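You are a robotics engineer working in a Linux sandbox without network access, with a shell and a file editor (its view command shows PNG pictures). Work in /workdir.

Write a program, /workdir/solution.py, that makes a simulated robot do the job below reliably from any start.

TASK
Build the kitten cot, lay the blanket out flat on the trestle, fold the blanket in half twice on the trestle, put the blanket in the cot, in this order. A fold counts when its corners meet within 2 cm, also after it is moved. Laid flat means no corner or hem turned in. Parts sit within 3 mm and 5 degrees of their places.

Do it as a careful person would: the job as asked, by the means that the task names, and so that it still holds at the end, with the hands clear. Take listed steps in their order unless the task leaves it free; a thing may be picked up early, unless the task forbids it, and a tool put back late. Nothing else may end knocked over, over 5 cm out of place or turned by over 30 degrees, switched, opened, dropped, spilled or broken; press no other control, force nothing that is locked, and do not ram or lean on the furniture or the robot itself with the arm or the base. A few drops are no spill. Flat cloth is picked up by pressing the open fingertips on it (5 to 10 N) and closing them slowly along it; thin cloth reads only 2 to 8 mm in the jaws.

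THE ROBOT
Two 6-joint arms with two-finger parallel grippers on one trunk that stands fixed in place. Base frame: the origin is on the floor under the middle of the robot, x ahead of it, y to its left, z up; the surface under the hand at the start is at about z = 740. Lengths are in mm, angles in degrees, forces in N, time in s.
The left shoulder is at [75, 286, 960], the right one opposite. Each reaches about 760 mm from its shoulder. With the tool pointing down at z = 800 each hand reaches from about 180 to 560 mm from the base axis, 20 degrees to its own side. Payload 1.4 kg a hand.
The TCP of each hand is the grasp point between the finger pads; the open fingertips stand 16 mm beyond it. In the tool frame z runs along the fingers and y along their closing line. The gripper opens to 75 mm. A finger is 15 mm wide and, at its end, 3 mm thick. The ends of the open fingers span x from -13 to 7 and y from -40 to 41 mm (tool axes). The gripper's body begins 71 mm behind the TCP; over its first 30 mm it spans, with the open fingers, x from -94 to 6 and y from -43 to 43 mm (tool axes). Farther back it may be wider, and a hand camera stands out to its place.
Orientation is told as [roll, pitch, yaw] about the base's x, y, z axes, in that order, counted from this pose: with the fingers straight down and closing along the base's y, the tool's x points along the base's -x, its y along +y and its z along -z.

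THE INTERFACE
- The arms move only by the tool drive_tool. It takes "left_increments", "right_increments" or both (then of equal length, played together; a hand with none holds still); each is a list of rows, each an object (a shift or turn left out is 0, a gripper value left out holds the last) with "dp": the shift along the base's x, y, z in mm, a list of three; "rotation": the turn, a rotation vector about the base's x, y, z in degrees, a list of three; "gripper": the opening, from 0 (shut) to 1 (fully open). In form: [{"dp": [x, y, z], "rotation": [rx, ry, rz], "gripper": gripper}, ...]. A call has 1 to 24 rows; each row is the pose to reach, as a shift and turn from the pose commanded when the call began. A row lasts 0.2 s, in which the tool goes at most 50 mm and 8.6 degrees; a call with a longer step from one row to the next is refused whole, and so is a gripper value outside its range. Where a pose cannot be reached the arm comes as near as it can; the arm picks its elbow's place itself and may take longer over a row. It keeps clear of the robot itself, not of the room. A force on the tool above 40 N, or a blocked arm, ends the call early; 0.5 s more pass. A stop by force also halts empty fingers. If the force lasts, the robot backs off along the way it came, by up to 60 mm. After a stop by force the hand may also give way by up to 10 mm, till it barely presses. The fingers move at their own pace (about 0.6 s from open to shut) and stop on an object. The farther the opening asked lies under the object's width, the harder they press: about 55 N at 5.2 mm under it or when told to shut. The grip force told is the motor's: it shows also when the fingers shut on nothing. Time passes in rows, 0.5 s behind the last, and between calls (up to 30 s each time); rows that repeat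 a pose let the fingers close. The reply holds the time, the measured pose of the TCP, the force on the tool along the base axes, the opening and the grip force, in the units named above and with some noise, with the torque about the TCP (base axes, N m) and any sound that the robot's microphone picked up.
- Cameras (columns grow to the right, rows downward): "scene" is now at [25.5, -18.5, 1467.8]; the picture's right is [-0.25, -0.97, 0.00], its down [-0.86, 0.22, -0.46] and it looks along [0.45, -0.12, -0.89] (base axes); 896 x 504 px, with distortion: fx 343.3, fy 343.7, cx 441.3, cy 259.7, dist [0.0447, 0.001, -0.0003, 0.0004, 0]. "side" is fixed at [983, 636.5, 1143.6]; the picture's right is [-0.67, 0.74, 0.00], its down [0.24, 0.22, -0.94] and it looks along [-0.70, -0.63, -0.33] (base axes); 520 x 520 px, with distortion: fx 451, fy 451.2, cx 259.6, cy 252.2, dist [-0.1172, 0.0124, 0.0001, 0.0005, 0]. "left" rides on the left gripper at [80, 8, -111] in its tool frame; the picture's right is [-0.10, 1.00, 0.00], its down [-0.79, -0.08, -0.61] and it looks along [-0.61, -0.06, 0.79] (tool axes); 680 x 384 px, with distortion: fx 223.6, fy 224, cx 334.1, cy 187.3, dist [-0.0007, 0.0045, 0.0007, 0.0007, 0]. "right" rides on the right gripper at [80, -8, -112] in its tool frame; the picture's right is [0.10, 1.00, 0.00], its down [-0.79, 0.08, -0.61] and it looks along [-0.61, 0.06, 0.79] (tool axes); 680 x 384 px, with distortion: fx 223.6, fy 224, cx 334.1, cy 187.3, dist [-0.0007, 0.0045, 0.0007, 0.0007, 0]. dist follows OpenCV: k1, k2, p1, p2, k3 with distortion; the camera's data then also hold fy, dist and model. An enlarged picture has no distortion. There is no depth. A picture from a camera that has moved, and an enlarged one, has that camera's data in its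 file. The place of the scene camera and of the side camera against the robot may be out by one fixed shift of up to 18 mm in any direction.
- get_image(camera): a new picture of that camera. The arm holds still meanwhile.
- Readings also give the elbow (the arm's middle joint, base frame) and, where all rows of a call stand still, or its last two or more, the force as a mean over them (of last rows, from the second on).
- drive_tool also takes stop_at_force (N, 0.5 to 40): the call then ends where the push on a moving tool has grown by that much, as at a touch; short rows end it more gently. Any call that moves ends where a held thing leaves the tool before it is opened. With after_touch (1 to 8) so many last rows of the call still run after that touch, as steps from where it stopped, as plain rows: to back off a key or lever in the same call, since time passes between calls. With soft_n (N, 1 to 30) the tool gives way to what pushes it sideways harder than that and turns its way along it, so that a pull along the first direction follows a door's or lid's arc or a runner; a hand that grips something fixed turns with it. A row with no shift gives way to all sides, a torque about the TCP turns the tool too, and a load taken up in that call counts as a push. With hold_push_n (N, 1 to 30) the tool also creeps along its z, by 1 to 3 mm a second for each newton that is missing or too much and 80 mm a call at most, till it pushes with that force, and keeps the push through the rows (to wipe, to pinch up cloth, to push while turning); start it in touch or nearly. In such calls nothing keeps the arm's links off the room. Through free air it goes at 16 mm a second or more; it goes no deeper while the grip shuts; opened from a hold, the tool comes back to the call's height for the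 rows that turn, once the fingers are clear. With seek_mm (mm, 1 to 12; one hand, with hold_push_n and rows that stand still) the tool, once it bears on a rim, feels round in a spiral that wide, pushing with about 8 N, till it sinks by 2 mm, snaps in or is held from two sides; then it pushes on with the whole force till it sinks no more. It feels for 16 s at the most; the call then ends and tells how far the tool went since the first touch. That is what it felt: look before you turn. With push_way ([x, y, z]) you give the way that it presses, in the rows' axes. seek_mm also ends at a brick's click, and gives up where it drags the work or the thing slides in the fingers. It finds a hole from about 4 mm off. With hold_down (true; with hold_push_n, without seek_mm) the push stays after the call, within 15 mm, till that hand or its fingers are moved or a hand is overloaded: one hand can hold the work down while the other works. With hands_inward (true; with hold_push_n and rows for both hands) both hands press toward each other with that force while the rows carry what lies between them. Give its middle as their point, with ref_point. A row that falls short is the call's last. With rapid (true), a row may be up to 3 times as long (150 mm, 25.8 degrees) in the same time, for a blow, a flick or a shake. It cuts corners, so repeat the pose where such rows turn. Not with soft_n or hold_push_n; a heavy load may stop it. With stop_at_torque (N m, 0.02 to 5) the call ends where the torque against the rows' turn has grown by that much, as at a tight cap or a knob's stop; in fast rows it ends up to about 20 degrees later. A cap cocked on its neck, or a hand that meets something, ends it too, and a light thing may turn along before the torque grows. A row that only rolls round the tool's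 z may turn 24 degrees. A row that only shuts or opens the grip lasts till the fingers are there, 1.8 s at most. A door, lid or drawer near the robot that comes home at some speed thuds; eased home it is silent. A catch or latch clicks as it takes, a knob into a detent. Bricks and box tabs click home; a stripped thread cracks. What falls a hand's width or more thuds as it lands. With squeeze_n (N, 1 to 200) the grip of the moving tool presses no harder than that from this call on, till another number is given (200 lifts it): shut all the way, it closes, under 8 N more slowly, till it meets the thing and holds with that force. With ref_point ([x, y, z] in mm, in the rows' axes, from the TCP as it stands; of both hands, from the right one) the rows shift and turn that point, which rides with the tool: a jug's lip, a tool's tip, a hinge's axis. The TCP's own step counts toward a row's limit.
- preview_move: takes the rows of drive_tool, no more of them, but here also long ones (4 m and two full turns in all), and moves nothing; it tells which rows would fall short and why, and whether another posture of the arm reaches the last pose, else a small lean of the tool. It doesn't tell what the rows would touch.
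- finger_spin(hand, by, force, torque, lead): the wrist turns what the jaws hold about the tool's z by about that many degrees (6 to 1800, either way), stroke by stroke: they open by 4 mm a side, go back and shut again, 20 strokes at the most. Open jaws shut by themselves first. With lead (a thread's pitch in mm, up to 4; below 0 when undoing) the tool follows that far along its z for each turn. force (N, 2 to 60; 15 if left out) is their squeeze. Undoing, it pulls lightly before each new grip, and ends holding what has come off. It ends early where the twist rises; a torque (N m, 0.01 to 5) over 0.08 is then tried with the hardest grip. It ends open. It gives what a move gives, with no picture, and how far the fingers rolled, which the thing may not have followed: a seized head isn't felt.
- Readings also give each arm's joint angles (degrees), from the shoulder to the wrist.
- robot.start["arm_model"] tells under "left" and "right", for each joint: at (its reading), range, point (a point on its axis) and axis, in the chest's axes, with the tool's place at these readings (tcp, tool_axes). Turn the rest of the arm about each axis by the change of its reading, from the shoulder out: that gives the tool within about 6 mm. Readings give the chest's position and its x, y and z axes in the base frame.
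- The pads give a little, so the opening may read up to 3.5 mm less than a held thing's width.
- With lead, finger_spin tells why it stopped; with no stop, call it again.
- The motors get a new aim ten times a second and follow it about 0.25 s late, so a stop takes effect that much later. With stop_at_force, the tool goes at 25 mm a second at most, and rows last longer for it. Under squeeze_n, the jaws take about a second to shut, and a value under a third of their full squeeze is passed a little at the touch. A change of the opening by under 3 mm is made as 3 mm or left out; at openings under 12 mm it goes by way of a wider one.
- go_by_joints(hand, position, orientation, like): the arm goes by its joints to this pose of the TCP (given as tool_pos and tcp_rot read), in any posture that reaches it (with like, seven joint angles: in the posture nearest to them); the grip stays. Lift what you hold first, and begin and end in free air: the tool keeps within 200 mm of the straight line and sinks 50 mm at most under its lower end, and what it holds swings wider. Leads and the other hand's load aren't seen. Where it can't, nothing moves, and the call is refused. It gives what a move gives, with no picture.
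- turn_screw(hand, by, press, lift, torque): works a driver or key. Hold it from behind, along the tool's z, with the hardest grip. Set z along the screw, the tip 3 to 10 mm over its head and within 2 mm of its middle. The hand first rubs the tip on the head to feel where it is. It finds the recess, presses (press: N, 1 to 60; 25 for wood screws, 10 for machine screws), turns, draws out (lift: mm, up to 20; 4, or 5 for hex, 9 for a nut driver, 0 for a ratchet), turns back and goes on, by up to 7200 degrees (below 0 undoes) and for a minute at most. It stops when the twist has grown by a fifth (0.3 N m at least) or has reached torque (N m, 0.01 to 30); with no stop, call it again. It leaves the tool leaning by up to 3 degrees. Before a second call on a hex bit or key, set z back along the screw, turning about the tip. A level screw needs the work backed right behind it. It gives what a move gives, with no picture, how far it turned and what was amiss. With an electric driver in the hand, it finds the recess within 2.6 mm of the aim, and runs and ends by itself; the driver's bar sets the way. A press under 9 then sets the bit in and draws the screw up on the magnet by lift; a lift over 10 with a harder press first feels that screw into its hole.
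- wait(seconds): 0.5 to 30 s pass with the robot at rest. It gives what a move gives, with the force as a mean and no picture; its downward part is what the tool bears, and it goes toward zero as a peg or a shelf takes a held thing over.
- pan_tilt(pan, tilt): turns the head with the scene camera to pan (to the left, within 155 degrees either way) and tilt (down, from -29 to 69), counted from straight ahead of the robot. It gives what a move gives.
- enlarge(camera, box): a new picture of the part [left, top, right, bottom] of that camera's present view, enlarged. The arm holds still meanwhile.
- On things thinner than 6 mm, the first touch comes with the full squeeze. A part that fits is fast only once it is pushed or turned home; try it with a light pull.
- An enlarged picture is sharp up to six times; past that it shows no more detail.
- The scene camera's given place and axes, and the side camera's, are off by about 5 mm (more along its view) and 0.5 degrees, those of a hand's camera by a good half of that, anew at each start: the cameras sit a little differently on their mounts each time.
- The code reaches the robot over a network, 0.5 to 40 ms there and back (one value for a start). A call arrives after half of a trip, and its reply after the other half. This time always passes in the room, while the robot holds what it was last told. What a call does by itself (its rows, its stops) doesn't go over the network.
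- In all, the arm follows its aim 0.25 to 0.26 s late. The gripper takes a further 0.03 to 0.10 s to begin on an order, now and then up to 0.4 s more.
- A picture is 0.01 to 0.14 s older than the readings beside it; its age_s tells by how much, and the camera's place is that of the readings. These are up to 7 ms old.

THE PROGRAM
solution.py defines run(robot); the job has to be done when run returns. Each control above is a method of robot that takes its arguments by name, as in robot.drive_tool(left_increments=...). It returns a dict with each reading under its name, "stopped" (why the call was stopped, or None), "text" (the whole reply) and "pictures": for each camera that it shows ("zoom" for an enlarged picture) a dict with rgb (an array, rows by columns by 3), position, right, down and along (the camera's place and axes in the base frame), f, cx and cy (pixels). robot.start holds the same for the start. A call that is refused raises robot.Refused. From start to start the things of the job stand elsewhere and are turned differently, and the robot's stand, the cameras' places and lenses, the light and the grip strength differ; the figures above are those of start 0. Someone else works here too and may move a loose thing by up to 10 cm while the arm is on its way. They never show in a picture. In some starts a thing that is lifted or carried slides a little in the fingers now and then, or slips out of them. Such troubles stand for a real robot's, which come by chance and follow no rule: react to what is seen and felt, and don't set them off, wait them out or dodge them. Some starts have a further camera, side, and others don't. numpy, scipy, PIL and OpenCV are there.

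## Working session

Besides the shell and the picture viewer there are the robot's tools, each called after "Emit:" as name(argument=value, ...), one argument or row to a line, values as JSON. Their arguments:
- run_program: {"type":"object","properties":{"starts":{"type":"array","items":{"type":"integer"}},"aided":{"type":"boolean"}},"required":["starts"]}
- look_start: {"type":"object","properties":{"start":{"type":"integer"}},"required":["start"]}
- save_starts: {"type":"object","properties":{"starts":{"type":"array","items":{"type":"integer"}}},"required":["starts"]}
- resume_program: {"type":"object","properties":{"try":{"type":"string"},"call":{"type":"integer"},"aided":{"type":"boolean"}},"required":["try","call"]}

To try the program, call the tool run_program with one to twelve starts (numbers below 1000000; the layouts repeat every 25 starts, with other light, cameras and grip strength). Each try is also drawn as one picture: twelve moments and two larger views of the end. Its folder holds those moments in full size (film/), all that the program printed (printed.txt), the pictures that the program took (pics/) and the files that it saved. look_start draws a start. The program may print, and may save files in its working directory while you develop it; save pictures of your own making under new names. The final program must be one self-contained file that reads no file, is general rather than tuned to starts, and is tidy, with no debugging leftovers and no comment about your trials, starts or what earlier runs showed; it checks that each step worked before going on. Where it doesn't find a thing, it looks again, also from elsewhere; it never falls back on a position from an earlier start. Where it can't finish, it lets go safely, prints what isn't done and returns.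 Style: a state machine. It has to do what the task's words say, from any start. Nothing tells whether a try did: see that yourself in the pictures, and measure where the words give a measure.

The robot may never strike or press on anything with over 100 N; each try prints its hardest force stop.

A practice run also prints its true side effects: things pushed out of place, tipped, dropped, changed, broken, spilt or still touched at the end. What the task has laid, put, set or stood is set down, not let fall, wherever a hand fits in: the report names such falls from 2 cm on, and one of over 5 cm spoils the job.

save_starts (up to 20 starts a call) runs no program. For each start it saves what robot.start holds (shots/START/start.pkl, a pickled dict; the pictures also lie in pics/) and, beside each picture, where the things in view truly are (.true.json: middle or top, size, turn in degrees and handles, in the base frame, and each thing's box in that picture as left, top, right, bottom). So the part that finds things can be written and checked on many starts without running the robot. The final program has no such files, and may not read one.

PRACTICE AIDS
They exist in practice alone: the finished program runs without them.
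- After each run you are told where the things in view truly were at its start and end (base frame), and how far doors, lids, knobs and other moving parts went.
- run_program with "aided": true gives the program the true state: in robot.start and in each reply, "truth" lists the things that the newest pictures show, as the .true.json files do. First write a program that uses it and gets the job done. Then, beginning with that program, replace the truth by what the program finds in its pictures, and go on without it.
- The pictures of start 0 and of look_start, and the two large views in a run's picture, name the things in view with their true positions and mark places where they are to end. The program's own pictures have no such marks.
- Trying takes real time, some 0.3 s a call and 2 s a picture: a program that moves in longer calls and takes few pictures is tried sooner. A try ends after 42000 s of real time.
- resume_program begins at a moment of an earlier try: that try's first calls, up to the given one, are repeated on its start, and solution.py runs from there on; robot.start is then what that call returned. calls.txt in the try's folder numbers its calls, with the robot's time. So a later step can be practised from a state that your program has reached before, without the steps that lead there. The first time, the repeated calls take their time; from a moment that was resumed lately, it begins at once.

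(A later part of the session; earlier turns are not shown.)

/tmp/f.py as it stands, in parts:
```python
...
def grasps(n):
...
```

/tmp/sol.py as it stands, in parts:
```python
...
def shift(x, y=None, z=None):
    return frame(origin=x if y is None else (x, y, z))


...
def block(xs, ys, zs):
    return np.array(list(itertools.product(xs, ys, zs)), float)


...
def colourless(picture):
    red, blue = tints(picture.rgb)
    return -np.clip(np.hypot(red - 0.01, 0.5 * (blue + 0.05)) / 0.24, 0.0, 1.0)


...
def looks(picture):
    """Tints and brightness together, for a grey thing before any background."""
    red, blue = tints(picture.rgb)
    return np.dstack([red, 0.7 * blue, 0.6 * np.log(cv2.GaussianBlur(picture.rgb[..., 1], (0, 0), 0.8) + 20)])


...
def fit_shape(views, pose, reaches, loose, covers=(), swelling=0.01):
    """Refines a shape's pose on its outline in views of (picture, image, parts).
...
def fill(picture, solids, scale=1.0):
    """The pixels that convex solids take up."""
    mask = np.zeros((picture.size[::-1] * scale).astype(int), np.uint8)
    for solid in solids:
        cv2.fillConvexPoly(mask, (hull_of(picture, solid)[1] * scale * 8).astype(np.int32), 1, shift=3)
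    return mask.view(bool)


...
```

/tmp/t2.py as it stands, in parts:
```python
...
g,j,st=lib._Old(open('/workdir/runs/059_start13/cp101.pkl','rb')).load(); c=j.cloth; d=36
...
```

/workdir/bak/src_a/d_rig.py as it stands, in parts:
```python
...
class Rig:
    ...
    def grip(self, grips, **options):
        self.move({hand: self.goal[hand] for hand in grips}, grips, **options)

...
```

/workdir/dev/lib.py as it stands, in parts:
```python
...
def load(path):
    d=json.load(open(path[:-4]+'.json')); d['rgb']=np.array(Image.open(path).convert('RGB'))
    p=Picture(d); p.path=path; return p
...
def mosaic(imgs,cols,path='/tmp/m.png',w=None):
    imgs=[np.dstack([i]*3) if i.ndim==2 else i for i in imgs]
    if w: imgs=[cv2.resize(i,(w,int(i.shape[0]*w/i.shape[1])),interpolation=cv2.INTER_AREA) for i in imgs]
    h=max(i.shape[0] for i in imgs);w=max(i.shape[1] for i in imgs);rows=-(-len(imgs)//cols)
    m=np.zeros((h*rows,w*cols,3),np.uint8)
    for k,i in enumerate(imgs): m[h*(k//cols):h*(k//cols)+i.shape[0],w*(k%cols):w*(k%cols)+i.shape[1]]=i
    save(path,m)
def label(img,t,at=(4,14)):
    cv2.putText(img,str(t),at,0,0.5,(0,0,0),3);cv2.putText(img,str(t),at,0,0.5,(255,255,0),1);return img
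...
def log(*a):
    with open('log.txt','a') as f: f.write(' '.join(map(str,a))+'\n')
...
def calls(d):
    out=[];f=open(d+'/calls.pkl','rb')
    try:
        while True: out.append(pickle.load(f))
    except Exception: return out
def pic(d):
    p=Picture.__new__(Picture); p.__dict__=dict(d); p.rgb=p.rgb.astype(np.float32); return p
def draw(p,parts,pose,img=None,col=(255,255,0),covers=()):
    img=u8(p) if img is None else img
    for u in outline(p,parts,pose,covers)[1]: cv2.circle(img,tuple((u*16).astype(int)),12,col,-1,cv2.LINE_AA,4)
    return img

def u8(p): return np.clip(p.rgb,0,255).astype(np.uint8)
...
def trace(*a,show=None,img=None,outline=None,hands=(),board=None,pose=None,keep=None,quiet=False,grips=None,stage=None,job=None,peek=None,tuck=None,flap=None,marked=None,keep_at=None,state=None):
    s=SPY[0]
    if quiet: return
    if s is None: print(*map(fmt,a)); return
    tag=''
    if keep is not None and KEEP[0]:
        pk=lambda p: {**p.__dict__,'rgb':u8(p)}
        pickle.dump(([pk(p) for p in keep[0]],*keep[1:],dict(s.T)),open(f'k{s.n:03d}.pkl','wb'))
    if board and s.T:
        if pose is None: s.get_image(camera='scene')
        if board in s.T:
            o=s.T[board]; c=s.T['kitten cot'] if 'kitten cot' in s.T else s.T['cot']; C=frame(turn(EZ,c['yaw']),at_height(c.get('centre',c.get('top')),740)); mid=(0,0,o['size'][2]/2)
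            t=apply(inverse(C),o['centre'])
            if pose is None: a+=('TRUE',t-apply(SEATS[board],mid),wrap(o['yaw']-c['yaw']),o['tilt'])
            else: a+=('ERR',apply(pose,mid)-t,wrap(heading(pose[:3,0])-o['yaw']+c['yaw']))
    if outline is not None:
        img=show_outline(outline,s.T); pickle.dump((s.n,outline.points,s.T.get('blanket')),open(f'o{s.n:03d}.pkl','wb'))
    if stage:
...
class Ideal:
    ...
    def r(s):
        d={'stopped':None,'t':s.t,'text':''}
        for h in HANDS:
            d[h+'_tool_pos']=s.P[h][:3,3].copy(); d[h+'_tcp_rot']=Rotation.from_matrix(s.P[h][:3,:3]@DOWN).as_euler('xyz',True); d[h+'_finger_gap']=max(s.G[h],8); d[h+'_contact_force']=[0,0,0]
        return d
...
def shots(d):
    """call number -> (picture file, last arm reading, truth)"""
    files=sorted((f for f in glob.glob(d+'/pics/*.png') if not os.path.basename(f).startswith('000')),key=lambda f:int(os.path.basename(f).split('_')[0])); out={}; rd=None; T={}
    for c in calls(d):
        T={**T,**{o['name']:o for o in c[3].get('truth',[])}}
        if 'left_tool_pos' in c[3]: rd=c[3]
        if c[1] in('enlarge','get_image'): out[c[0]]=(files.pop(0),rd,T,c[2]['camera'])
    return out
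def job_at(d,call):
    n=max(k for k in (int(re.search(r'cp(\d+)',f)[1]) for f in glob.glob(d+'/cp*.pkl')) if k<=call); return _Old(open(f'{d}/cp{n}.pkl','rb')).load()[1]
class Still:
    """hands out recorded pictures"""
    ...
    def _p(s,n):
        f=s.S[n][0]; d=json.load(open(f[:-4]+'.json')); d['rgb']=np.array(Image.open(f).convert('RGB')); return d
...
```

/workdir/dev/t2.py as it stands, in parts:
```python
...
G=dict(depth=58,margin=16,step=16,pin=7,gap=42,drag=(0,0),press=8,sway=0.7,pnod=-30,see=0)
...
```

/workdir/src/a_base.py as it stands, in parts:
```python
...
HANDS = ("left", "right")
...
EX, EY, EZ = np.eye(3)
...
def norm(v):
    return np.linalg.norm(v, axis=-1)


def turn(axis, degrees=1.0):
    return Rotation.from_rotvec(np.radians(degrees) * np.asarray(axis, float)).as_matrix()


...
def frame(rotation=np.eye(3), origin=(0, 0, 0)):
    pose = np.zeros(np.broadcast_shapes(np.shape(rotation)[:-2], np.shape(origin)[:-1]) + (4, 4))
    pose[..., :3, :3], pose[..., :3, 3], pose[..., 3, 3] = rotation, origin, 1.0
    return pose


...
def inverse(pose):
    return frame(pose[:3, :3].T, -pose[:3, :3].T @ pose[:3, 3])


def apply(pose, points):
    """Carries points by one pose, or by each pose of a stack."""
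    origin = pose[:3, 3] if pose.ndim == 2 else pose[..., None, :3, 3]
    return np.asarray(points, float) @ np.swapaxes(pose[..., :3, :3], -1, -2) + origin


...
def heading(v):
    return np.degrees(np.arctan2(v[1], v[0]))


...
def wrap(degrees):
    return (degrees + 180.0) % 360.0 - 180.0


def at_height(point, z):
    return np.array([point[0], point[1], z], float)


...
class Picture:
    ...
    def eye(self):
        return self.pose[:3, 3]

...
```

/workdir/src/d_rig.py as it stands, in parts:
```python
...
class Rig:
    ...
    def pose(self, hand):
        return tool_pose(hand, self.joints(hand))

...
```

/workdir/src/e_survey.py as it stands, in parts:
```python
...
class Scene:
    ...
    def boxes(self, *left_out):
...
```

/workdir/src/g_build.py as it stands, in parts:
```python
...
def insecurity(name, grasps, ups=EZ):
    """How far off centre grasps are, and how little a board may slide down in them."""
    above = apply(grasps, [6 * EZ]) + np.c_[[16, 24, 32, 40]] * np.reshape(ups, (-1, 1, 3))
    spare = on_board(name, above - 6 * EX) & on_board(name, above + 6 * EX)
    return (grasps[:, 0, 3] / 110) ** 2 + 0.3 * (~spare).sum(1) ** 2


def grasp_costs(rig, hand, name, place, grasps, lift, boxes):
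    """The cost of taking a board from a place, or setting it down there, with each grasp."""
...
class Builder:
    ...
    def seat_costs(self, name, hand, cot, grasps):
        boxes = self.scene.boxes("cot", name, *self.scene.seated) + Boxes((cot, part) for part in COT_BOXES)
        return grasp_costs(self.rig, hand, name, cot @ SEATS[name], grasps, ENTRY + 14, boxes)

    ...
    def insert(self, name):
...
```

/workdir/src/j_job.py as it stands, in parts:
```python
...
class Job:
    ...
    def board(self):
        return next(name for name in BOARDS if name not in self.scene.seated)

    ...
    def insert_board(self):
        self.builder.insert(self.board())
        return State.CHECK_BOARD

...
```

```bash
cd /workdir; cat > dev/feet.py <<'EOF'
import sys; sys.path.insert(0,'/workdir/dev')
from lib import *
d,name,a,b=sys.argv[1],sys.argv[2]+('eadboard' if sys.argv[2]=='h' else 'ootboard'),int(sys.argv[3]),int(sys.argv[4]); T={}
for c in calls('runs/'+d):
    t={o['name']:o for o in c[3].get('truth',[])}; T.update(t)
    if a<=c[0]<=b and c[1]=='drive_tool':
        o,k=T[name],T['cot']; C=frame(turn(EZ,k['yaw']),at_height(k['top'],740)); r=c[3]
        print(c[0],r['t'],name in t,apply(inverse(C@SEATS[name]),o['centre'])-(0,0,o['size'][2]/2),wrap(o['yaw']-k['yaw']),o['tilt'],'cot',k['top'],k['yaw'],k.get('tilt'),*[(h[0],r[h+'_contact_force']) for h in HANDS if h+'_increments' in c[2]])
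EOF
python3 dev/feet.py 126_start204 h 145 170; python3 dev/feet.py 126_start202 f 118 142; sed -n 61,66p runs/126_start202/log.txt | cut -c1-200; sed -n 81,86p runs/126_start202/log.txt | cut -c1-200; grep -n MOST_BIAS src/a_base.py
cat > /tmp/a.py <<'EOF'
import glob,re,numpy as np
rows=[]
for f in glob.glob('/workdir/runs/12[16]_start*/log.txt')+glob.glob('/workdir/runs/055_start*/log.txt'):
    prev=''
    for l in open(f):
        if '] board ' in l and '] view' in prev:
            a=[np.array(x.split(),float) for x in re.findall(r'\[([-\d. e]+)\]',l.split(']',1)[1])]; w=l.split()
            rows.append((w[4][0]=='f',float(w[5]),np.linalg.norm(a[0]),*a[2],float(l.split(']')[-1].split()[0])))
        prev=l
R=np.array(rows); np.set_printoptions(precision=1,suppress=True)
for b in (0,1):
  for lo,hi in ((0,.5),(.5,.7),(.7,.8),(.8,.87),(.87,.94),(.94,1.01)):
    m=(R[:,0]==b)&(R[:,1]>=lo)&(R[:,1]<hi)
    if m.any(): print(b,lo,m.sum(),'mean',R[m,3:].mean(0),'p50',np.percentile(abs(R[m,3:]),50,0),'p90',np.percentile(abs(R[m,3:]),90,0),'max',abs(R[m,3:]).max(0))
EOF
python3 /tmp/a.py
```

```text
145 196.0 True [-8.7  3.6 46.5] 2.0 7 cot [431.0, -508.0, 768.0] -78.0 None ('r', [-2.5, 0.6, 0.2])
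146 196.7 True [-7.9  2.5 44.5] 1.0 7 cot [431.0, -508.0, 768.0] -78.0 None ('r', [-7.5, -2.3, 1.8])
147 200.0 True [-4.4 -0.3 37.5] 0.0 4 cot [431.0, -507.0, 768.0] -78.0 None ('r', [2.0, 0.2, -0.4])
152 201.7 True [-3.6 -1.5 36.5] 0.0 4 cot [432.0, -507.0, 768.0] -78.0 None ('r', [-0.3, 1.8, 0.5])
153 203.2 True [-2.7 -1.7 26.5] 0.0 4 cot [433.0, -508.0, 768.0] -78.0 None ('r', [-0.2, 2.2, 1.5])
154 204.5 True [-2.7 -1.7 26.5] 0.0 4 cot [433.0, -508.0, 768.0] -78.0 None ('r', [0.5, 1.1, 2.5])
155 205.8 True [-2.7 -1.7 26.5] 0.0 4 cot [433.0, -508.0, 768.0] -78.0 None ('r', [-1.5, -0.7, 6.3])
160 207.2 True [-4.6 -2.  26.5] 0.0 4 cot [433.0, -508.0, 768.0] -79.0 None ('r', [-1.5, -0.2, 5.4])
161 208.6 True [-4.6 -2.  26.5] 0.0 4 cot [433.0, -508.0, 768.0] -79.0 None ('r', [-4.0, 0.0, 6.1])
162 210.1 True [-3.7 -2.2 26.5] 0.0 4 cot [434.0, -508.0, 768.0] -79.0 None ('r', [-3.5, 2.3, 10.6])
163 211.4 True [-3.5 -1.2 26.5] 0.0 4 cot [434.0, -508.0, 768.0] -79.0 None ('r', [-5.6, 0.4, 13.1])
164 213.7 True [-1.5 -1.6 31.5] 0.0 1 cot [433.0, -508.0, 768.0] -79.0 None ('r', [3.5, 1.7, 0.4])
165 222.2 True [-1.5 -1.6 31.5] 0.0 1 cot [433.0, -508.0, 768.0] -79.0 None ('l', [-0.6, 3.4, 2.9])
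166 223.6 True [-1.5 -1.6 31.5] 0.0 1 cot [433.0, -508.0, 768.0] -79.0 None ('l', [0.5, 0.8, 0.6])
167 228.9 True [ 18.3 -23.2 104.5] 1.0 15 cot [538.0, -95.0, 811.0] 73.0 None ('r', [-0.1, -2.0, -2.9])
168 229.9 True [ 12.8 -20.6  93.5] 1.0 14 cot [524.0, -85.0, 804.0] 74.0 None ('r', [1.5, -1.0, -4.8])
170 231.6 True [ 20.4 -25.7 118.5] 1.0 16 cot [487.0, -42.0, 820.0] 87.0 None ('r', [-6.5, 0.2, -7.4])
118 180.6 True [-789.   301.8   27. ] 94.0 0 cot [480.0, -563.0, 768.0] -77.0 None ('r', [-1.0, -0.8, -1.8])
120 187.4 True [-369.4  132.1  208. ] 52.0 37 cot [480.0, -563.0, 768.0] -77.0 None ('r', [0.2, 1.6, 1.5])
122 188.4 True [-372.5  127.7  208. ] 51.0 37 cot [480.0, -563.0, 768.0] -77.0 None ('r', [2.3, -1.4, 0.7])
123 194.1 True [-372.5  127.7  210. ] 51.0 37 cot [480.0, -563.0, 768.0] -77.0 None ('r', [0.2, -2.1, 0.9])
124 198.2 True [-372.7  126.7  209. ] 51.0 37 cot [480.0, -563.0, 768.0] -77.0 None ('r', [1.6, 0.3, -0.2])
125 202.5 True [-373.7  126.9  210. ] 51.0 37 cot [480.0, -563.0, 768.0] -77.0 None ('r', [0.8, -0.2, 0.5])
126 206.7 True [-373.7  126.9  210. ] 50.0 37 cot [480.0, -563.0, 768.0] -77.0 None ('r', [1.2, 0.0, 0.4])
127 210.9 True [-374.7  127.1  210. ] 50.0 37 cot [480.0, -563.0, 768.0] -77.0 None ('r', [0.8, -1.1, -0.4])
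128 214.9 True [-374.9  126.2  210. ] 50.0 37 cot [480.0, -563.0, 768.0] -77.0 None ('r', [0.8, -2.4, -2.1])
129 219.8 True [-282.7  121.3  202. ] 36.0 44 cot [480.0, -563.0, 768.0] -77.0 None ('r', [2.9, -0.2, 1.7])
131 220.6 True [-280.3  122.8  200. ] 37.0 44 cot [480.0, -563.0, 768.0] -77.0 None ('r', [-0.9, 1.6, 0.2])
132 226.7 True [-280.3  122.8  200. ] 37.0 44 cot [480.0, -563.0, 768.0] -77.0 None ('l', [-3.7, 0.6, -0.7])
133 232.0 True [-280.3  122.8  199. ] 37.0 44 cot [480.0, -563.0, 768.0] -77.0 None ('l', [-0.5, 5.5, 0.9])
134 232.8 True [-280.3  122.8  199. ] 37.0 44 cot [480.0, -563.0, 768.0] -77.0 None ('l', [0.0, 3.4, 0.9])
136 235.0 True [-268.9  123.2  203. ] 35.0 43 cot [480.0, -563.0, 768.0] -77.0 None ('l', [-2.6, 6.0, -0.8])
137 235.7 True [-262.3  124.8  208. ] 33.0 43 cot [480.0, -563.0, 768.0] -77.0 None ('l', [-4.2, 10.4, 1.7])
138 236.7 True [-259.4  124.1  209. ] 33.0 43 cot [480.0, -563.0, 768.0] -77.0 None ('l', [-4.0, 15.9, -0.4])
139 242.2 True [-260.2  125.3  210. ] 34.0 44 cot [480.0, -563.0, 768.0] -77.0 None ('l', [-3.7, 8.4, -1.2])
140 244.4 True [-368.    80.4  -59. ] 64.0 90 cot [480.0, -563.0, 768.0] -77.0 None ('r', [11.5, -16.3, -5.7])
141 247.3 True [-368.    80.4  -59. ] 64.0 90 cot [480.0, -563.0, 768.0] -77.0 None ('r', [0.8, 1.6, 0.7])
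[79 t=134.1 r=164] view 0.93 [ 5.4 -7.2  1.9] [-0.8  0.  -0.5] 
[79 t=134.1 r=164] board headboard 0.93 [ 0.5 -0.4  2.3] [ 0.2 -0.   0.1] ERR [-3.3 -2.4  1.1] 0.53 d006_board.jpg
[80 t=135.2 r=165] feet [ 7.2 -1.5 61.   5.2 -2.5 93.4] 
[81 t=135.9 r=166] feet [ 7.4 -0.8 61.5  5.4 -1.7 94.1] 
[82 t=136.7 r=167] feet [ 7.1 -1.2 61.9  5.2 -0.9 94.5] 
[85 t=140.0 r=174] view 0.94 [ 5.8 -6.5  1.5] [-0.8 -0.  -0.5] 
[103 t=151.3 r=204] board headboard 0.91 [ 0.1 -0.3  0.4] [ 0.2  0.1 -0.2] ERR [-2.5  0.2  0.6] -0.10 d010_board.jpg
[104 t=151.3 r=205] state [-1.3  0.5  3.9 -1.3  0.1  2.2] TRUE [1.7 0.  2.5] 0.00 0 
checkpoint 107
[107 t=161.1 r=219] STATE CHECK_BOARD 
[109 t=165.0 r=223] cot [ 459.5 -563.3  740. ] -78.07 0.93 
[110 t=165.0 r=224] board headboard 0.99 [-0.2  0.3  0.1] [ 0.   0.3 -0. ] ERR [-1.5  0.2 -0.4] -0.04 d011_board.jpg
96:MOST_BIAS = np.array([3.0, 4.0, 4.0, 9.0, 9.0, 12.0])
0 0 1 mean [27.1 11.1 -0.2 -0.3] p50 [27.1 11.1  0.2  0.3] p90 [27.1 11.1  0.2  0.3] max [27.1 11.1  0.2  0.3]
0 0.7 8 mean [-0.8  0.1  0.2  0.1] p50 [1.9 0.8 0.9 0.2] p90 [3.3 1.9 1.5 0.6] max [5.6 2.8 1.6 0.6]
0 0.8 51 mean [-1.  -0.2  0.4 -0. ] p50 [1.4 1.1 0.9 0.3] p90 [3.5 2.1 1.8 0.7] max [7.9 3.7 4.2 1.5]
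0 0.87 103 mean [-0.9 -0.7  0.5 -0. ] p50 [1.3 1.1 0.8 0.3] p90 [3.  2.2 1.7 0.6] max [5.4 5.1 4.1 1.2]
0 0.94 87 mean [-0.4 -0.5  0.5 -0. ] p50 [0.9 0.7 0.7 0.2] p90 [2.6 2.  1.5 0.7] max [4.2 2.9 3.9 1.2]
1 0 3 mean [-1.9 -0.3 -3.2  1. ] p50 [1.1 0.9 1.7 0.7] p90 [4.5 1.7 5.3 1.4] max [5.3 1.9 6.2 1.6]
1 0.5 6 mean [-6.2  2.5 -4.4  0.9] p50 [7.8 2.4 3.  0.6] p90 [ 9.2  4.8 12.1  2.3] max [ 9.8  5.3 14.6  2.6]
1 0.7 27 mean [-1.7  2.  -0.2  0.3] p50 [1.7 1.5 0.8 0.4] p90 [7.2 4.6 4.3 1.7] max [28.5  7.6 23.4  2.6]
1 0.8 50 mean [-1.6  1.2  0.2 -0.2] p50 [2.2 1.1 1.2 0.4] p90 [8.2 2.  1.7 1. ] max [11.3  6.2  3.6  1.3]
1 0.87 166 mean [-1.6  1.   0.2 -0.1] p50 [2.3 0.9 0.7 0.3] p90 [4.6 1.9 1.4 0.8] max [12.9  6.9  5.9  1.3]
1 0.94 153 mean [-0.1  1.   0.4 -0.1] p50 [2.  1.1 0.6 0.2] p90 [3.8 1.9 1.5 0.8] max [8.7 4.9 2.7 1.8]
```

```bash
cd /workdir; cat > /tmp/a.py <<'EOF'
import sys; sys.path.insert(0,'/workdir/dev')
from lib import *
def show(d,call,name):
    j=job_at('runs/'+d,call); b,sc=j.builder,j.scene; G=b.grasps[name]
    print(d,'cot',sc.cot[:3,3],heading(sc.cot[:3,0]),'board',sc.boards.get(name,np.eye(4))[:3,3],len(G))
    ds=lambda g:f"({g[0,3]:.0f},{g[2,3]:.0f},{np.degrees(np.arctan2(g[0,2],-g[2,2])):.0f},{int(g[1,1]>0)})"
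    for h in HANDS:
        for tag,c in (('seat',b.seat_costs(name,h,sc.cot,G)),)+((('rack',grasp_costs(j.rig,h,name,sc.boards[name],G,50,sc.boxes(name))),) if name in sc.boards else ()):
            print(' ',h,tag,' '.join(f"{ds(G[m][np.argmin(c[m])])}{c[m].min():.1f}" for x in range(-120,121,15) for m in [abs(G[:,0,3]-x)<1] if m.any() and np.isfinite(c[m].min())))
    if b.holder: print('held',ds(b.grip),b.seat_costs(name,b.holder,sc.cot,b.grip[None]),insecurity(name,b.grip[None]))
show('126_start202',111,'footboard'); show('126_start202',119,'footboard')
for l in open('runs/126_start207/log.txt'):
    if 'fetch foot' in l: show('126_start207',int(l[1:].split()[0]),'footboard')
show('126_start204',61,'headboard');show('126_start209',118,'footboard')
EOF
python3 /tmp/a.py; grep -nE "fetch|meeting|reach|TROUBLE|# " runs/126_start207/log.txt | head -12 | cut -c1-260; sed -n 85,160p src/a_base.py
```

```text
126_start202 cot [ 459.5 -563.3  740. ] -78.07499349490386 board [423.1 232.  747.6] 600
  left seat 
  left rack (-120,22,12,1)1.2 (-105,31,12,1)1.2 (-90,31,0,1)1.7 (-75,40,12,1)1.7 (-60,40,24,1)1.4 (-45,40,36,1)1.0 (-30,40,24,1)1.2 (-15,40,24,1)1.1 (0,40,24,1)1.1 (15,40,24,1)1.1 (30,40,24,1)1.2 (45,49,24,1)1.4 (60,49,12,1)1.5 (75,40,0,1)1.8 (90,31,12,1)1.3 (105,31,12,1)1.2 (120,31,12,1)1.5
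  right seat (-120,49,12,1)5.2 (-105,31,0,1)1.2 (-90,31,24,1)1.0 (-75,31,24,1)0.5 (-60,31,24,1)0.3 (-45,31,24,1)0.2 (-30,31,12,1)0.1 (-15,31,12,1)0.0 (0,31,12,1)0.0 (15,31,12,1)0.0 (30,31,12,1)0.1 (45,31,12,1)0.2 (60,31,12,1)0.3 (75,31,12,1)0.5 (90,31,12,1)1.8 (105,49,12,1)3.8
  right rack (-30,49,48,1)4.4
126_start202 cot [ 459.5 -563.3  740. ] -78.07499349490386 board [0. 0. 0.] 600
  left seat 
  right seat (-120,49,12,1)5.2 (-105,31,0,1)1.2 (-90,31,24,1)1.0 (-75,31,24,1)0.5 (-60,31,24,1)0.3 (-45,31,24,1)0.2 (-30,31,12,1)0.1 (-15,31,12,1)0.0 (0,31,12,1)0.0 (15,31,12,1)0.0 (30,31,12,1)0.1 (45,31,12,1)0.2 (60,31,12,1)0.3 (75,31,12,1)0.5 (90,31,12,1)1.8 (105,49,12,1)3.8
held (-21,44,46,1) [inf] [1.2]
126_start207 cot [ 418.5 -544.3  740. ] -79.78407328363022 board [389.6 175.2 748.5] 600
  left seat 
  left rack (-120,49,-12,1)4.0 (-105,49,-12,1)3.6 (-90,31,0,1)2.1 (-75,40,0,1)1.8 (-60,49,0,1)1.5 (-45,49,12,1)1.4 (-30,49,12,1)1.3 (-15,40,24,1)1.1 (0,40,24,1)1.1 (15,40,24,1)1.1 (30,40,24,1)1.2 (45,49,24,1)1.4 (60,49,12,1)1.5 (75,40,0,1)1.8 (90,31,12,1)1.3 (105,31,12,1)1.2 (120,31,12,1)1.5
  right seat (-105,40,0,1)2.8 (-90,40,0,1)2.2 (-75,40,0,1)0.9 (-60,31,0,1)0.3 (-45,31,0,1)0.2 (-30,31,12,1)0.1 (-15,31,12,1)0.0 (0,31,12,1)0.0 (15,31,12,1)0.0 (30,31,12,1)0.1 (45,31,12,1)0.2 (60,31,12,1)0.3 (75,31,12,1)0.5 (90,31,12,1)1.8 (105,49,12,1)3.8
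  right rack 
126_start204 cot [ 425.7 -520.7  740. ] -80.84879103248984 board [0. 0. 0.] 516
  left seat 
  right seat (-120,58,48,1)5.3 (-105,58,60,1)1.5 (-90,58,60,1)0.7 (-75,67,60,1)0.5 (-60,85,60,1)0.3 (-45,103,72,1)5.0
held (31,94,12,1) [inf] [1.3]
126_start209 cot [ 409.  -567.1  740. ] -83.73564315422767 board [362.9 202.2 747.5] 600
  left seat 
  left rack (-120,49,-12,1)4.8 (-105,49,-12,1)3.6 (-90,49,-12,1)3.4 (-75,40,0,1)1.8 (-60,49,0,1)1.5 (-45,49,12,1)1.4 (-30,49,12,1)1.3 (-15,40,24,1)1.1 (0,40,24,1)1.1 (15,40,24,1)1.1 (30,40,24,1)1.2 (45,49,24,1)1.4 (60,49,12,1)1.5 (75,40,0,1)1.8 (90,31,12,1)1.3 (105,22,0,1)0.9 (120,22,0,1)1.2
  right seat (-120,49,12,1)5.2 (-105,31,0,1)1.2 (-90,31,24,1)1.0 (-75,31,24,1)0.5 (-60,31,24,1)0.3 (-45,31,24,1)0.2 (-30,31,12,1)0.1 (-15,31,12,1)0.0 (0,31,12,1)0.0 (15,31,12,1)0.0 (30,31,12,1)0.1 (45,31,12,1)0.2 (60,31,12,1)0.3 (75,31,12,1)0.5 (90,31,12,1)1.8 (105,49,12,1)3.8
  right rack 
35:[42 t=73.3 r=77] reach inf 
40:[52 t=92.6 r=113] reach 0.47 
41:[52 t=92.6 r=116] fetch headboard left 6.04 [ 60.   0. 103.] [ 0.2  0.  -1. ] 
47:[60 t=105.0 r=132] meeting 3.72 [499.8 278.5 871.6] [0.7 0.7 0.2] [-0.6  0.4  0.7] [-90.  -0.  58.] [ 0.9  0.  -0.5] 
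111:[141 t=188.7 r=283] reach 2.83 
116:[150 t=203.1 r=302] reach 0.76 
117:[150 t=203.1 r=304] fetch footboard left 17.76 [105.   0.  22.] [ 0.  0. -1.] 
123:[156 t=214.9 r=318] meeting 16.00 [409.6 245.9 928. ] [ 0.8 -0.4  0.5] [-0.6 -0.5  0.6] [-105.   -0.   49.] [ 0.  0. -1.] 
125:   # 160 drive_tool 224.6 ['right hand out of reach, approached as far as the arm can: row 21 (row 21: the arm would meet the other arm; short by 15.0 mm and 0.0 degrees)']
128:Could not pass the boards from hand to hand: a pose was out of reach.
129:TROUBLE a pose was out of reach [('pass_board', 105), ('pass_on', 346), ('approach', 114), ('travel', 228), ('play', 124), ('_send', 149)]
132:[162 t=227.4 r=337] meeting 17.29 [460.7 128.1 924.3] [-0.1  1.   0.2] [-0.8 -0.2  0.5] [-105.   -0.   49.] [ 0.  0. -1.] 
DOWN = np.diag([-1.0, 1.0, -1.0])
ARM_BASE = {hand: np.array([60.0, 300.0 * SIDE[hand], 960.0]) for hand in HANDS}
SHOULDER, UPPER_ARM, FOREARM, WRIST = 20.0, 264.0, np.hypot(245.0, 60.0), 74.0
FOREARM_KINK = np.degrees(np.arctan2(60.0, 245.0))
WRIST_TO_TCP, TIP = np.array([44.0, 0.0, 166.3]), np.array([0.0, 0.0, 15.5])
JOINT_RANGE = {
    "left": np.array([[-173, 148], [-88, 118], [2, 175], [-88, 88], [-88, 88], [-118, 118.0]]),
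    "right": np.array([[-148, 173], [-88, 118], [2, 175], [-88, 88], [-88, 88], [-118, 118.0]]),
}
MOTOR_RANGE = {hand: limits + [(1, -1), (1, -1), (18, -1), (1, -1), (1, -1), (1, -1)]
               for hand, limits in JOINT_RANGE.items()}
MOST_BIAS = np.array([3.0, 4.0, 4.0, 9.0, 9.0, 12.0])


def about(axis, angles):
    """Rotations about one of the three axes, for an array of angles in radians."""
    i, j = (axis + 1) % 3, (axis + 2) % 3
    matrices = np.zeros(np.shape(angles) + (3, 3))
    matrices[..., axis, axis] = 1.0
    matrices[..., i, i] = matrices[..., j, j] = np.cos(angles)
    matrices[..., j, i], matrices[..., i, j] = np.sin(angles), -np.sin(angles)
    return matrices


def arm_points(hand, joints):
    """Shoulder, elbow and the two wrist joints, and the tool's pose, for one posture or many."""
    swing, shoulder, elbow, wrist, bend, roll = np.moveaxis(np.radians(joints), -1, 0)
    plane = about(2, swing)
    points = [ARM_BASE[hand] + SHOULDER * plane[..., 0]]
    for length, angle in ((UPPER_ARM, shoulder), (FOREARM, shoulder + elbow - np.radians(FOREARM_KINK)),
                          (WRIST, shoulder + elbow + wrist)):
        points.append(points[-1] + length * (plane @ about(1, angle))[..., 2])
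    rotation = plane @ about(1, shoulder + elbow + wrist - np.pi) @ about(0, bend) @ about(2, roll) @ DOWN
    return np.stack(points, -2), frame(rotation, points[-1] + rotation @ WRIST_TO_TCP)


def tool_pose(hand, joints):
    return arm_points(hand, joints)[1]


def tip(poses):
    return poses[..., :3, 3] + poses[..., :3, :3] @ TIP


def solve_arm(hand, poses):
    """Joint angles for one tool pose or many, and the slack (degrees) to the nearest limit."""
    rotation = poses[..., :3, :3]
    x, y, z = np.moveaxis(poses[..., :3, 3] - rotation @ WRIST_TO_TCP - ARM_BASE[hand], -1, 0)
    swing = np.arctan2(y, x)
    c, s = np.cos(swing)[..., None], np.sin(swing)[..., None]
    m = rotation @ DOWN
    ahead, across = c * m[..., 0, :] + s * m[..., 1, :], c * m[..., 1, :] - s * m[..., 0, :]
    pitch = np.arctan2(ahead[..., 2], m[..., 2, 2])
    bend = -np.arcsin(np.clip(across[..., 2], -1, 1))
    roll = np.arctan2(across[..., 0], across[..., 1])
    out, up = np.hypot(x, y) - SHOULDER + WRIST * np.sin(pitch), z + WRIST * np.cos(pitch)
    span = np.hypot(out, up)
    knee = np.arccos(np.clip((span ** 2 - UPPER_ARM ** 2 - FOREARM ** 2) / (2 * UPPER_ARM * FOREARM), -1, 1))
    shoulder = np.arctan2(out, up) - np.arctan2(FOREARM * np.sin(knee), UPPER_ARM + FOREARM * np.cos(knee))
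    elbow = knee + np.radians(FOREARM_KINK)
    joints = np.degrees(np.stack([swing, shoulder, elbow, pitch + np.pi - shoulder - elbow, bend, roll], -1))
    limits = JOINT_RANGE[hand]
    slack = np.minimum(joints - limits[:, 0], limits[:, 1] - joints).min(-1)
    return joints, np.minimum(slack, (UPPER_ARM + FOREARM - span) / 2.0)


# ---------------------------------------------------------------- pictures

class Picture:
    """A picture with its camera: maps between pixels and the base frame."""

    def __init__(self, data, gains=(1.0, 1.0, 1.0), correction=np.eye(4)):
        self.rgb = np.asarray(data["rgb"], np.float32) * np.float32(gains)
        axes = Rotation.from_matrix(np.array([data["right"], data["down"], data["along"]]).T)
        self.pose = correction @ frame(axes.as_matrix(), data["position"])
        self.focal = np.array([data["f"], data.get("fy", data["f"])], float)
```

```bash
cd /workdir; cat > dev/slip.py <<'EOF'
import sys; sys.path.insert(0,'/workdir/dev')
from lib import *
for d in sorted(glob.glob(f'runs/{sys.argv[1]}_start*')):
    try: j=job_at(d,60)
    except Exception: continue
    T={}; out=[]; last={}
    for c in calls(d):
        T.update({o['name']:o for o in c[3].get('truth',[])}); r=c[3]
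        if c[1]!='drive_tool': continue
        j.rig.reading=r
        for h in HANDS:
            for name in BOARDS:
                if name not in {o['name'] for o in r['truth']}: continue
                p=apply(inverse(j.rig.pose(h)),T[name]['centre'])
                if 7<r[h+'_finger_gap']<11 and norm(p)<150 and abs(p[1])<20:
                    k=h,name
                    if k in last and norm((p-last[k])[::2])>5: out.append(f"{c[0]}{h[0]}{name[0]}{(p-last[k])[::2].round().astype(int).tolist()}")
                    if k not in last: out.append(f"|{c[0]}{h[0]}{name[0]}{p[::2].round().astype(int).tolist()} F{r[h+'_grasp_force']:.0f}:")
                    last[k]=p
    print(d[-3:],*out)
EOF
python3 dev/slip.py 126; grep -h "\] took" runs/12[1-6]_*/log.txt runs/055_*/log.txt | awk '{printf "%.0f\n",$6}' | sort -n | uniq -c | tr '\n' ';'
```

```text
200 |57lh[56, 28] F55: |67rh[-68, 66] F55: 70rh[10, -6] |126lf[118, -12] F56: |135rf[-72, 31] F55: 138rf[9, -4]
201 |58lh[68, 17] F56: |67rh[-63, 66] F55: |122lf[-105, 59] F56: |134rf[72, -7] F56:
202 |56lh[58, 16] F51: |67rh[-32, 92] F52: 70rh[4, -8] |117rf[-13, 35] F51:
204 |59lh[39, 15] F58: |71rh[-49, 70] F58: 74rh[12, 9] 175lh[-63, 35] 187rh[24, -3] 191rh[-2, -8] 242rh[-24, -16]
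205 |56lh[61, 16] F54: |65rh[-91, 66] F54: |120lf[-102, 41] F54: |131rf[70, 19] F54: 576lh[-180, 70]
207 |58lh[70, 15] F50: 61lh[-3, -6] |69rh[-61, 66] F50: 72rh[11, 9] 95rh[-3, -5] |154lf[109, -11] F50: 157lf[1, -6] |173rf[-105, 9] F50: 176rf[7, 15]
209 |57lh[52, 28] F58: |67rh[-38, 67] F58: 70rh[-9, -3] |125lf[113, -12] F58: 128lf[6, -2] |136rf[-69, 29] F58: 139rf[-4, 3] 160rf[-3, -10]
210 |56lh[66, 17] F53: |65rh[-89, 61] F53: |120lf[-69, 75] F53: |131rf[76, -6] F53:
211 |58rh[-32, 83] F60: 61rh[-8, -2] |108lf[-87, 81] F60: |118rf[42, -5] F60: 122rf[5, 2]
212 |58lh[63, 15] F56: |68rh[2, 79] F56: 71rh[-4, 5] |116rf[-43, 40] F56:
213 |58lh[60, 32] F58: 61lh[1, -5] |69rh[-2, 78] F58: |117lf[104, -6] F59: |128rf[-85, 31] F58: 155rf[-1, -8] 166rf[-1, -9] 178rf[0, -9]
214 |55lh[62, 16] F55: 58lh[6, 3] |64rh[-51, 72] F55: 67rh[-12, 7] |108lf[-124, 13] F55: 111lf[-7, 4] |118rf[65, 3] F55:
     15 0;    109 8;     59 9;    284 12;      1 13;      5 25;     14 26;
```

```bash
cd /workdir; cat > dev/grab_views.py <<'EOF'
import sys; sys.path.insert(0,'/workdir/dev')
import lib
from lib import *
lib.trace=lambda *a,**k:None
out=[]; fit=lib.fit_shape
for d in sorted(glob.glob(f'runs/{sys.argv[1]}_start*')):
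    S=shots(d); C=calls(d)
    for l in open(d+'/log.txt'):
        if 'STATE INSERT_BOARD' not in l: continue
        n=int(l[1:].split()[0]); j=job_at(d,n)
        class R:
            class Refused(Exception): pass
            k=n
            def __getattr__(s,name):
                def call(**kw):
                    while C[R.k][1]!=name:
                        assert C[R.k][1]=='get_image',(R.k,name); R.k+=1
                    R.k+=1; r=dict(C[R.k-1][3])
                    if R.k in S: r['pictures']={'zoom' if name=='enlarge' else 'scene':Still(S)._p(R.k)}
                    return r
                return call
        j.rig.robot=R(); name=j.board()
        def spy(views,pose,reaches,*a,**k):
            if reaches==(24,6):
                T=S[R.k][2]; o,c=T[name],T['cot']; t=apply(inverse(frame(turn(EZ,c['yaw']),at_height(c['top'],740))),o['centre'])
                out.append((d[-3:],R.k,name,[({**p.__dict__,'rgb':cv2.imencode('.png',u8(p))[1]},parts) for p,_,parts in views[:2]],pose,j.builder.grip,j.scene.cot,t,o['tilt']))
            return fit(views,pose,reaches,*a,**k)
        lib.fit_shape=spy
        try: j.insert_board()
        except Exception as e: print(d,n,repr(e)[:80])
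pickle.dump(out,open('/tmp/views.pkl','wb')); print(len(out))
EOF
time python3 dev/grab_views.py 126
```

```text
runs/126_start204 73 Trouble('the headboard does not go into the posts')
runs/126_start204 190 Unseen('the cot is not in sight')
runs/126_start204 197 Unseen('the cot is not in sight')
runs/126_start204 202 Unseen('the cot is not in sight')
runs/126_start204 207 Unseen('the cot is not in sight')
runs/126_start204 212 Unseen('the cot is not in sight')
runs/126_start204 217 Unseen('the cot is not in sight')
runs/126_start204 222 Unseen('the cot is not in sight')
runs/126_start204 227 Unseen('the cot is not in sight')
runs/126_start204 232 Unseen('the cot is not in sight')
runs/126_start213 130 Trouble('the footboard does not go into the posts')
runs/126_start213 212 Trouble('the footboard does not go into the posts')
174
real	1m28.877s
user	1m27.964s
sys	0m3.463s
```

```bash
cd /workdir; cat > dev/eval_views.py <<'EOF'
import sys; sys.path.insert(0,'/workdir/dev')
from lib import *
from multiprocessing import Pool
cv2.setNumThreads(1)
D=pickle.load(open('/tmp/views.pkl','rb'))
def prep(e,mask=False):
    s,k,name,V,guess,grip,cot,t,tilt=e; ps=[pic({**p,'rgb':cv2.imdecode(p['rgb'],1),'hidden':p['hidden'].copy()}) for p,_ in V]
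    if mask and len(ps)>1: ps[1].hidden|=fill(ps[1],[apply(cot,block((-136,136),np.sign(SEATS[name][1,3])*188+np.array([-2,2]),(26.5,29.5)))])
    return [(ps[0],colourless(ps[0]),BOARDS[name])]+([(ps[1],l,parts) for l in [looks(ps[1])] for parts in (V[1][1],BOARDS[name])] if len(ps)>1 else [])
LOOSE=((0.5, 6, 0.5), (10, 1.5, 10))
def one(e):
    s,k,name,V,guess,grip,cot,t,tilt=e; mid=(0,0,75 if name[0]=='h' else 35); res=[]
    views=prep(e); err=lambda p:apply(inverse(cot)@p,mid)-t
    p,su=fit_shape(views,guess,(24,6),LOOSE,swelling=1.); res.append((su,*err(p)))
    if su<0.86:
        views=prep(e,True)
        for a in (0,-8,8):
            p,su=fit_shape(views,guess@frame(turn(EY,a),grip[:3,3])@shift(-grip[:3,3]),(14,6),LOOSE,swelling=1.); res.append((su,*err(p)))
    return s,k,name[0],np.array(res)
if __name__=='__main__':
    np.set_printoptions(precision=2)
    for s,k,n,r in Pool(2).map(one,D):
        if len(r)>1 or abs(r[0,1:]).max()>4.5: print(s,k,n,*[f'{x[0]:.2f}{x[1:].round().astype(int).tolist()}' for x in r])
EOF
time OMP_NUM_THREADS=1 python3 dev/eval_views.py
```

```text
200 144 f 0.85[1, 1, 1] 0.84[1, 1, 1] 0.83[1, 1, 1] 0.84[1, 1, 1]
201 84 h 0.85[-1, -1, 1] 0.85[-1, -1, 1] 0.85[-1, -1, 1] 0.85[-1, -1, 1]
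201 93 h 0.75[0, 0, 1] 0.76[0, 0, 1] 0.75[0, 0, 1] 0.76[0, 0, 1]
204 79 h 0.27[27, 11, 0] 0.86[3, 1, -1] 0.18[-5, 9, 21] 0.84[2, 1, -1]
204 90 h 0.81[-5, -1, 1] 0.81[-5, -1, 1] 0.81[-5, -1, 1] 0.20[14, 2, -27]
204 94 h 0.78[-6, -1, 2] 0.77[-6, -1, 2] 0.77[-6, -1, 2] 0.77[-6, -1, 2]
204 118 h 0.83[-6, -2, 3] 0.83[-6, -2, 3] 0.83[-6, -2, 3] 0.83[-6, -2, 3]
204 142 h 0.85[-6, -2, 3] 0.85[-6, -2, 3] 0.85[-6, -2, 3] 0.85[-6, -2, 3]
205 77 h 0.83[-2, -1, 1] 0.83[-2, -1, 1] 0.83[-2, -1, 1] 0.83[-2, -1, 1]
207 91 h 0.89[-5, -3, 3]
207 98 h 0.82[-2, -2, 2] 0.82[-2, -2, 2] 0.82[-2, -2, 2] 0.82[-2, -2, 2]
207 115 h 0.81[-2, -1, 2] 0.81[-2, -1, 2] 0.81[-2, -1, 2] 0.81[-2, -1, 2]
207 119 h 0.82[-2, -1, 2] 0.82[-2, -1, 2] 0.81[-2, -1, 2] 0.82[-2, -1, 2]
207 185 f 0.84[0, 1, 1] 0.83[0, 1, 1] 0.83[0, 1, 1] 0.83[0, 1, 1]
207 190 f 0.70[0, 0, 1] 0.70[0, 0, 1] 0.27[1, -1, 17] 0.24[3, -1, -16]
207 194 f 0.68[0, 0, 1] 0.68[0, 0, 1] 0.32[-1, -1, 17] 0.25[4, -1, -15]
209 148 f 0.83[-1, 4, 2] 0.83[-1, 4, 2] 0.83[-1, 4, 2] 0.83[-1, 4, 2]
209 152 f 0.78[-1, 6, 5] 0.78[-1, 6, 5] 0.77[3, 5, 4] 0.92[-2, 2, 1]
209 156 f 0.79[-1, 7, 5] 0.78[-1, 7, 5] 0.78[4, 6, 5] 0.92[-2, 2, 2]
209 163 f 0.70[-2, 8, -23] 0.71[5, 6, 5] 0.72[5, 6, 5] 0.30[-4, 7, -23]
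209 170 f 0.55[-9, 5, -15] 0.45[-8, 6, -16] 0.96[-10, 5, 2] 0.31[-13, 4, -9]
210 81 h 0.84[-3, 0, 1] 0.84[-3, 0, 1] 0.84[-3, 0, 1] 0.84[-3, 0, 1]
210 85 h 0.84[-3, -1, 1] 0.84[-3, -1, 1] 0.84[-3, -1, 1] 0.84[-3, -1, 1]
210 167 f 0.96[5, 1, 0]
211 140 f 0.81[-4, 2, 1] 0.81[-4, 2, 1] 0.79[3, 2, 0] 0.81[-4, 2, 1]
212 133 f 0.79[-2, 1, 0] 0.79[-2, 1, 0] 0.55[0, 2, -11] 0.79[-2, 1, 0]
212 137 f 0.79[-2, 0, 1] 0.79[-2, 0, 1] 0.56[-1, 2, -10] 0.79[-2, 0, 1]
212 142 f 0.81[-1, 1, 0] 0.81[-1, 1, 0] 0.81[-1, 1, 0] 0.81[-1, 1, 0]
213 140 f 0.81[-10, 6, 2] 0.81[-10, 6, 2] 0.81[-10, 6, 2] 0.90[-5, 5, 1]
213 146 f 0.88[-10, 7, 2]
213 150 f 0.90[-8, 5, 1]
213 158 f 0.86[-8, 4, 2]
213 162 f 0.90[-8, 5, 2]
213 186 f 0.83[4, 1, -1] 0.83[4, 1, -1] 0.83[4, 1, -1] 0.85[0, 1, 0]
213 237 f 0.00[1, -2, -2] 0.00[1, -2, -2] 0.00[-1, -2, 10] 0.00[0, -2, -14]
213 244 f 0.97[-9, -5, 0]
213 253 f 0.83[1, -1, 0] 0.83[1, -1, 0] 0.86[-3, 1, 0] 0.86[-3, 1, 0]
213 293 f 0.84[0, 1, 1] 0.84[0, 1, 1] 0.37[-2, 1, 16] 0.84[0, 1, 1]
213 307 f 0.95[5, -1, 0]
213 314 f 0.98[5, 0, 1]
real	0m19.767s
user	0m35.907s
sys	0m1.508s
```

```bash
cd /workdir; cat > /tmp/a.py <<'EOF'
import sys; sys.path.insert(0,'/workdir/dev')
from eval_views import *
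ims=[[],[]]
for e in D:
    if (e[0],e[1]) in (('213',140),('213',162),('213',237),('213',244)):
        v=prep(e); p,su=fit_shape(v,e[4],(24,6),LOOSE,swelling=1.)
        for i in (0,1):
            q=v[min(i,len(v)-1)][0]; im=u8(q); im[q.hidden]=im[q.hidden]*.6+(0,0,80); draw(q,COT,e[6],im,(0,255,255)); ims[i].append(label(draw(q,BOARDS[e[2]],p,im),e[:2]))
mosaic(ims[0]+ims[1],4,w=480)
EOF
rm -f /tmp/m.png; python3 /tmp/a.py; grep -E "^\[(13[0-9]|140|16[0-2]|23[0-9]|24[0-5]) " runs/126_start213/log.txt | grep -E "cot|view" | cut -c1-120; python3 dev/feet.py 126_start213 f 130 146 | cut -c1-90;python3 dev/feet.py 126_start213 f 230 245 | cut -c1-90
```

```text
[132 t=205.5 r=288] cot [ 515.2 -400.1  740. ] -60.96 0.98 
[136 t=213.4 r=301] view 0.88 [ 8.3 -5.4  9.9] [-0.4 -0.7 -0.4] 
[140 t=215.3 r=306] view 0.87 [ 8.4 -6.  10. ] [-0.3 -0.6 -0.2] 
[162 t=230.3 r=336] view 0.90 [ 7.8 -6.4 10.2] [-0.4 -0.8 -0.5] 
[235 t=285.4 r=451] cot [ 501.2 -390.3  740. ] -65.42 0.98 
[237 t=285.4 r=452] view 0.47 [ 3.5 16.4 36.5] [ 3.9 -3.7 -0.7] 
[242 t=289.8 r=462] cot [ 501.8 -389.2  740. ] -65.70 0.97 
[244 t=289.8 r=463] view 0.62 [4.4 0.4 9.1] [-0.4  0.2 -0. ] 
130 201.6 True [-565.5  358.5  222. ] 99.0 50 cot [520.0, -401.0, 768.0] -61.0 None ('l', 
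131 205.5 True [-6.6 -5.  95. ] 0.0 1 cot [520.0, -401.0, 768.0] -61.0 None ('r', [-2.1, 1
133 211.3 True [-5.9 -7.7 96. ] 0.0 1 cot [520.0, -401.0, 768.0] -61.0 None ('l', [1.7, -1
134 213.4 True [-5.9 -7.7 96. ] 0.0 1 cot [520.0, -401.0, 768.0] -61.0 None ('l', [-3.4, 3
138 215.3 True [ 7.6 -8.3 81. ] 0.0 7 cot [520.0, -401.0, 768.0] -61.0 None ('r', [1.0, -0
141 216.3 True [ 7.6 -8.3 76. ] 0.0 6 cot [520.0, -401.0, 768.0] -61.0 None ('r', [-3.6, 0
142 217.0 True [12.1 -6.2 78. ] 0.0 7 cot [520.0, -401.0, 768.0] -61.0 None ('r', [-1.0, 2
143 217.8 True [12.6 -5.3 80. ] 0.0 7 cot [520.0, -401.0, 768.0] -61.0 None ('r', [-1.3, -
144 221.1 True [ 7.3 -4.7 52. ] 0.0 8 cot [520.0, -401.0, 768.0] -61.0 None ('r', [-2.0, -
230 279.9 True [-1.1 -0.7 51. ] 0.0 7 cot [505.0, -394.0, 768.0] -65.0 None ('r', [-2.5, -
231 280.6 True [-1.1 -0.7 51. ] 0.0 7 cot [505.0, -394.0, 768.0] -65.0 None ('r', [-3.5, -
232 281.3 True [-1.1 -0.7 51. ] 0.0 7 cot [505.0, -394.0, 768.0] -65.0 None ('r', [-1.4, -
233 282.1 True [-1.1 -0.7 51. ] 0.0 7 cot [505.0, -394.0, 768.0] -65.0 None ('r', [-2.7, -
234 285.4 True [-1.6  0.6 31. ] 0.0 1 cot [506.0, -392.0, 768.0] -65.0 None ('r', [-0.9, 0
239 287.3 True [-2.  -0.3 18. ] -1.0 1 cot [506.0, -391.0, 768.0] -65.0 None ('r', [-2.0, 
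240 288.6 True [1.4 0.6 5. ] 0.0 1 cot [506.0, -391.0, 768.0] -66.0 None ('r', [-4.5, 0.7,
241 289.8 True [1.4 0.6 2. ] 0.0 1 cot [506.0, -391.0, 768.0] -66.0 None ('r', [-4.0, 0.6,
```

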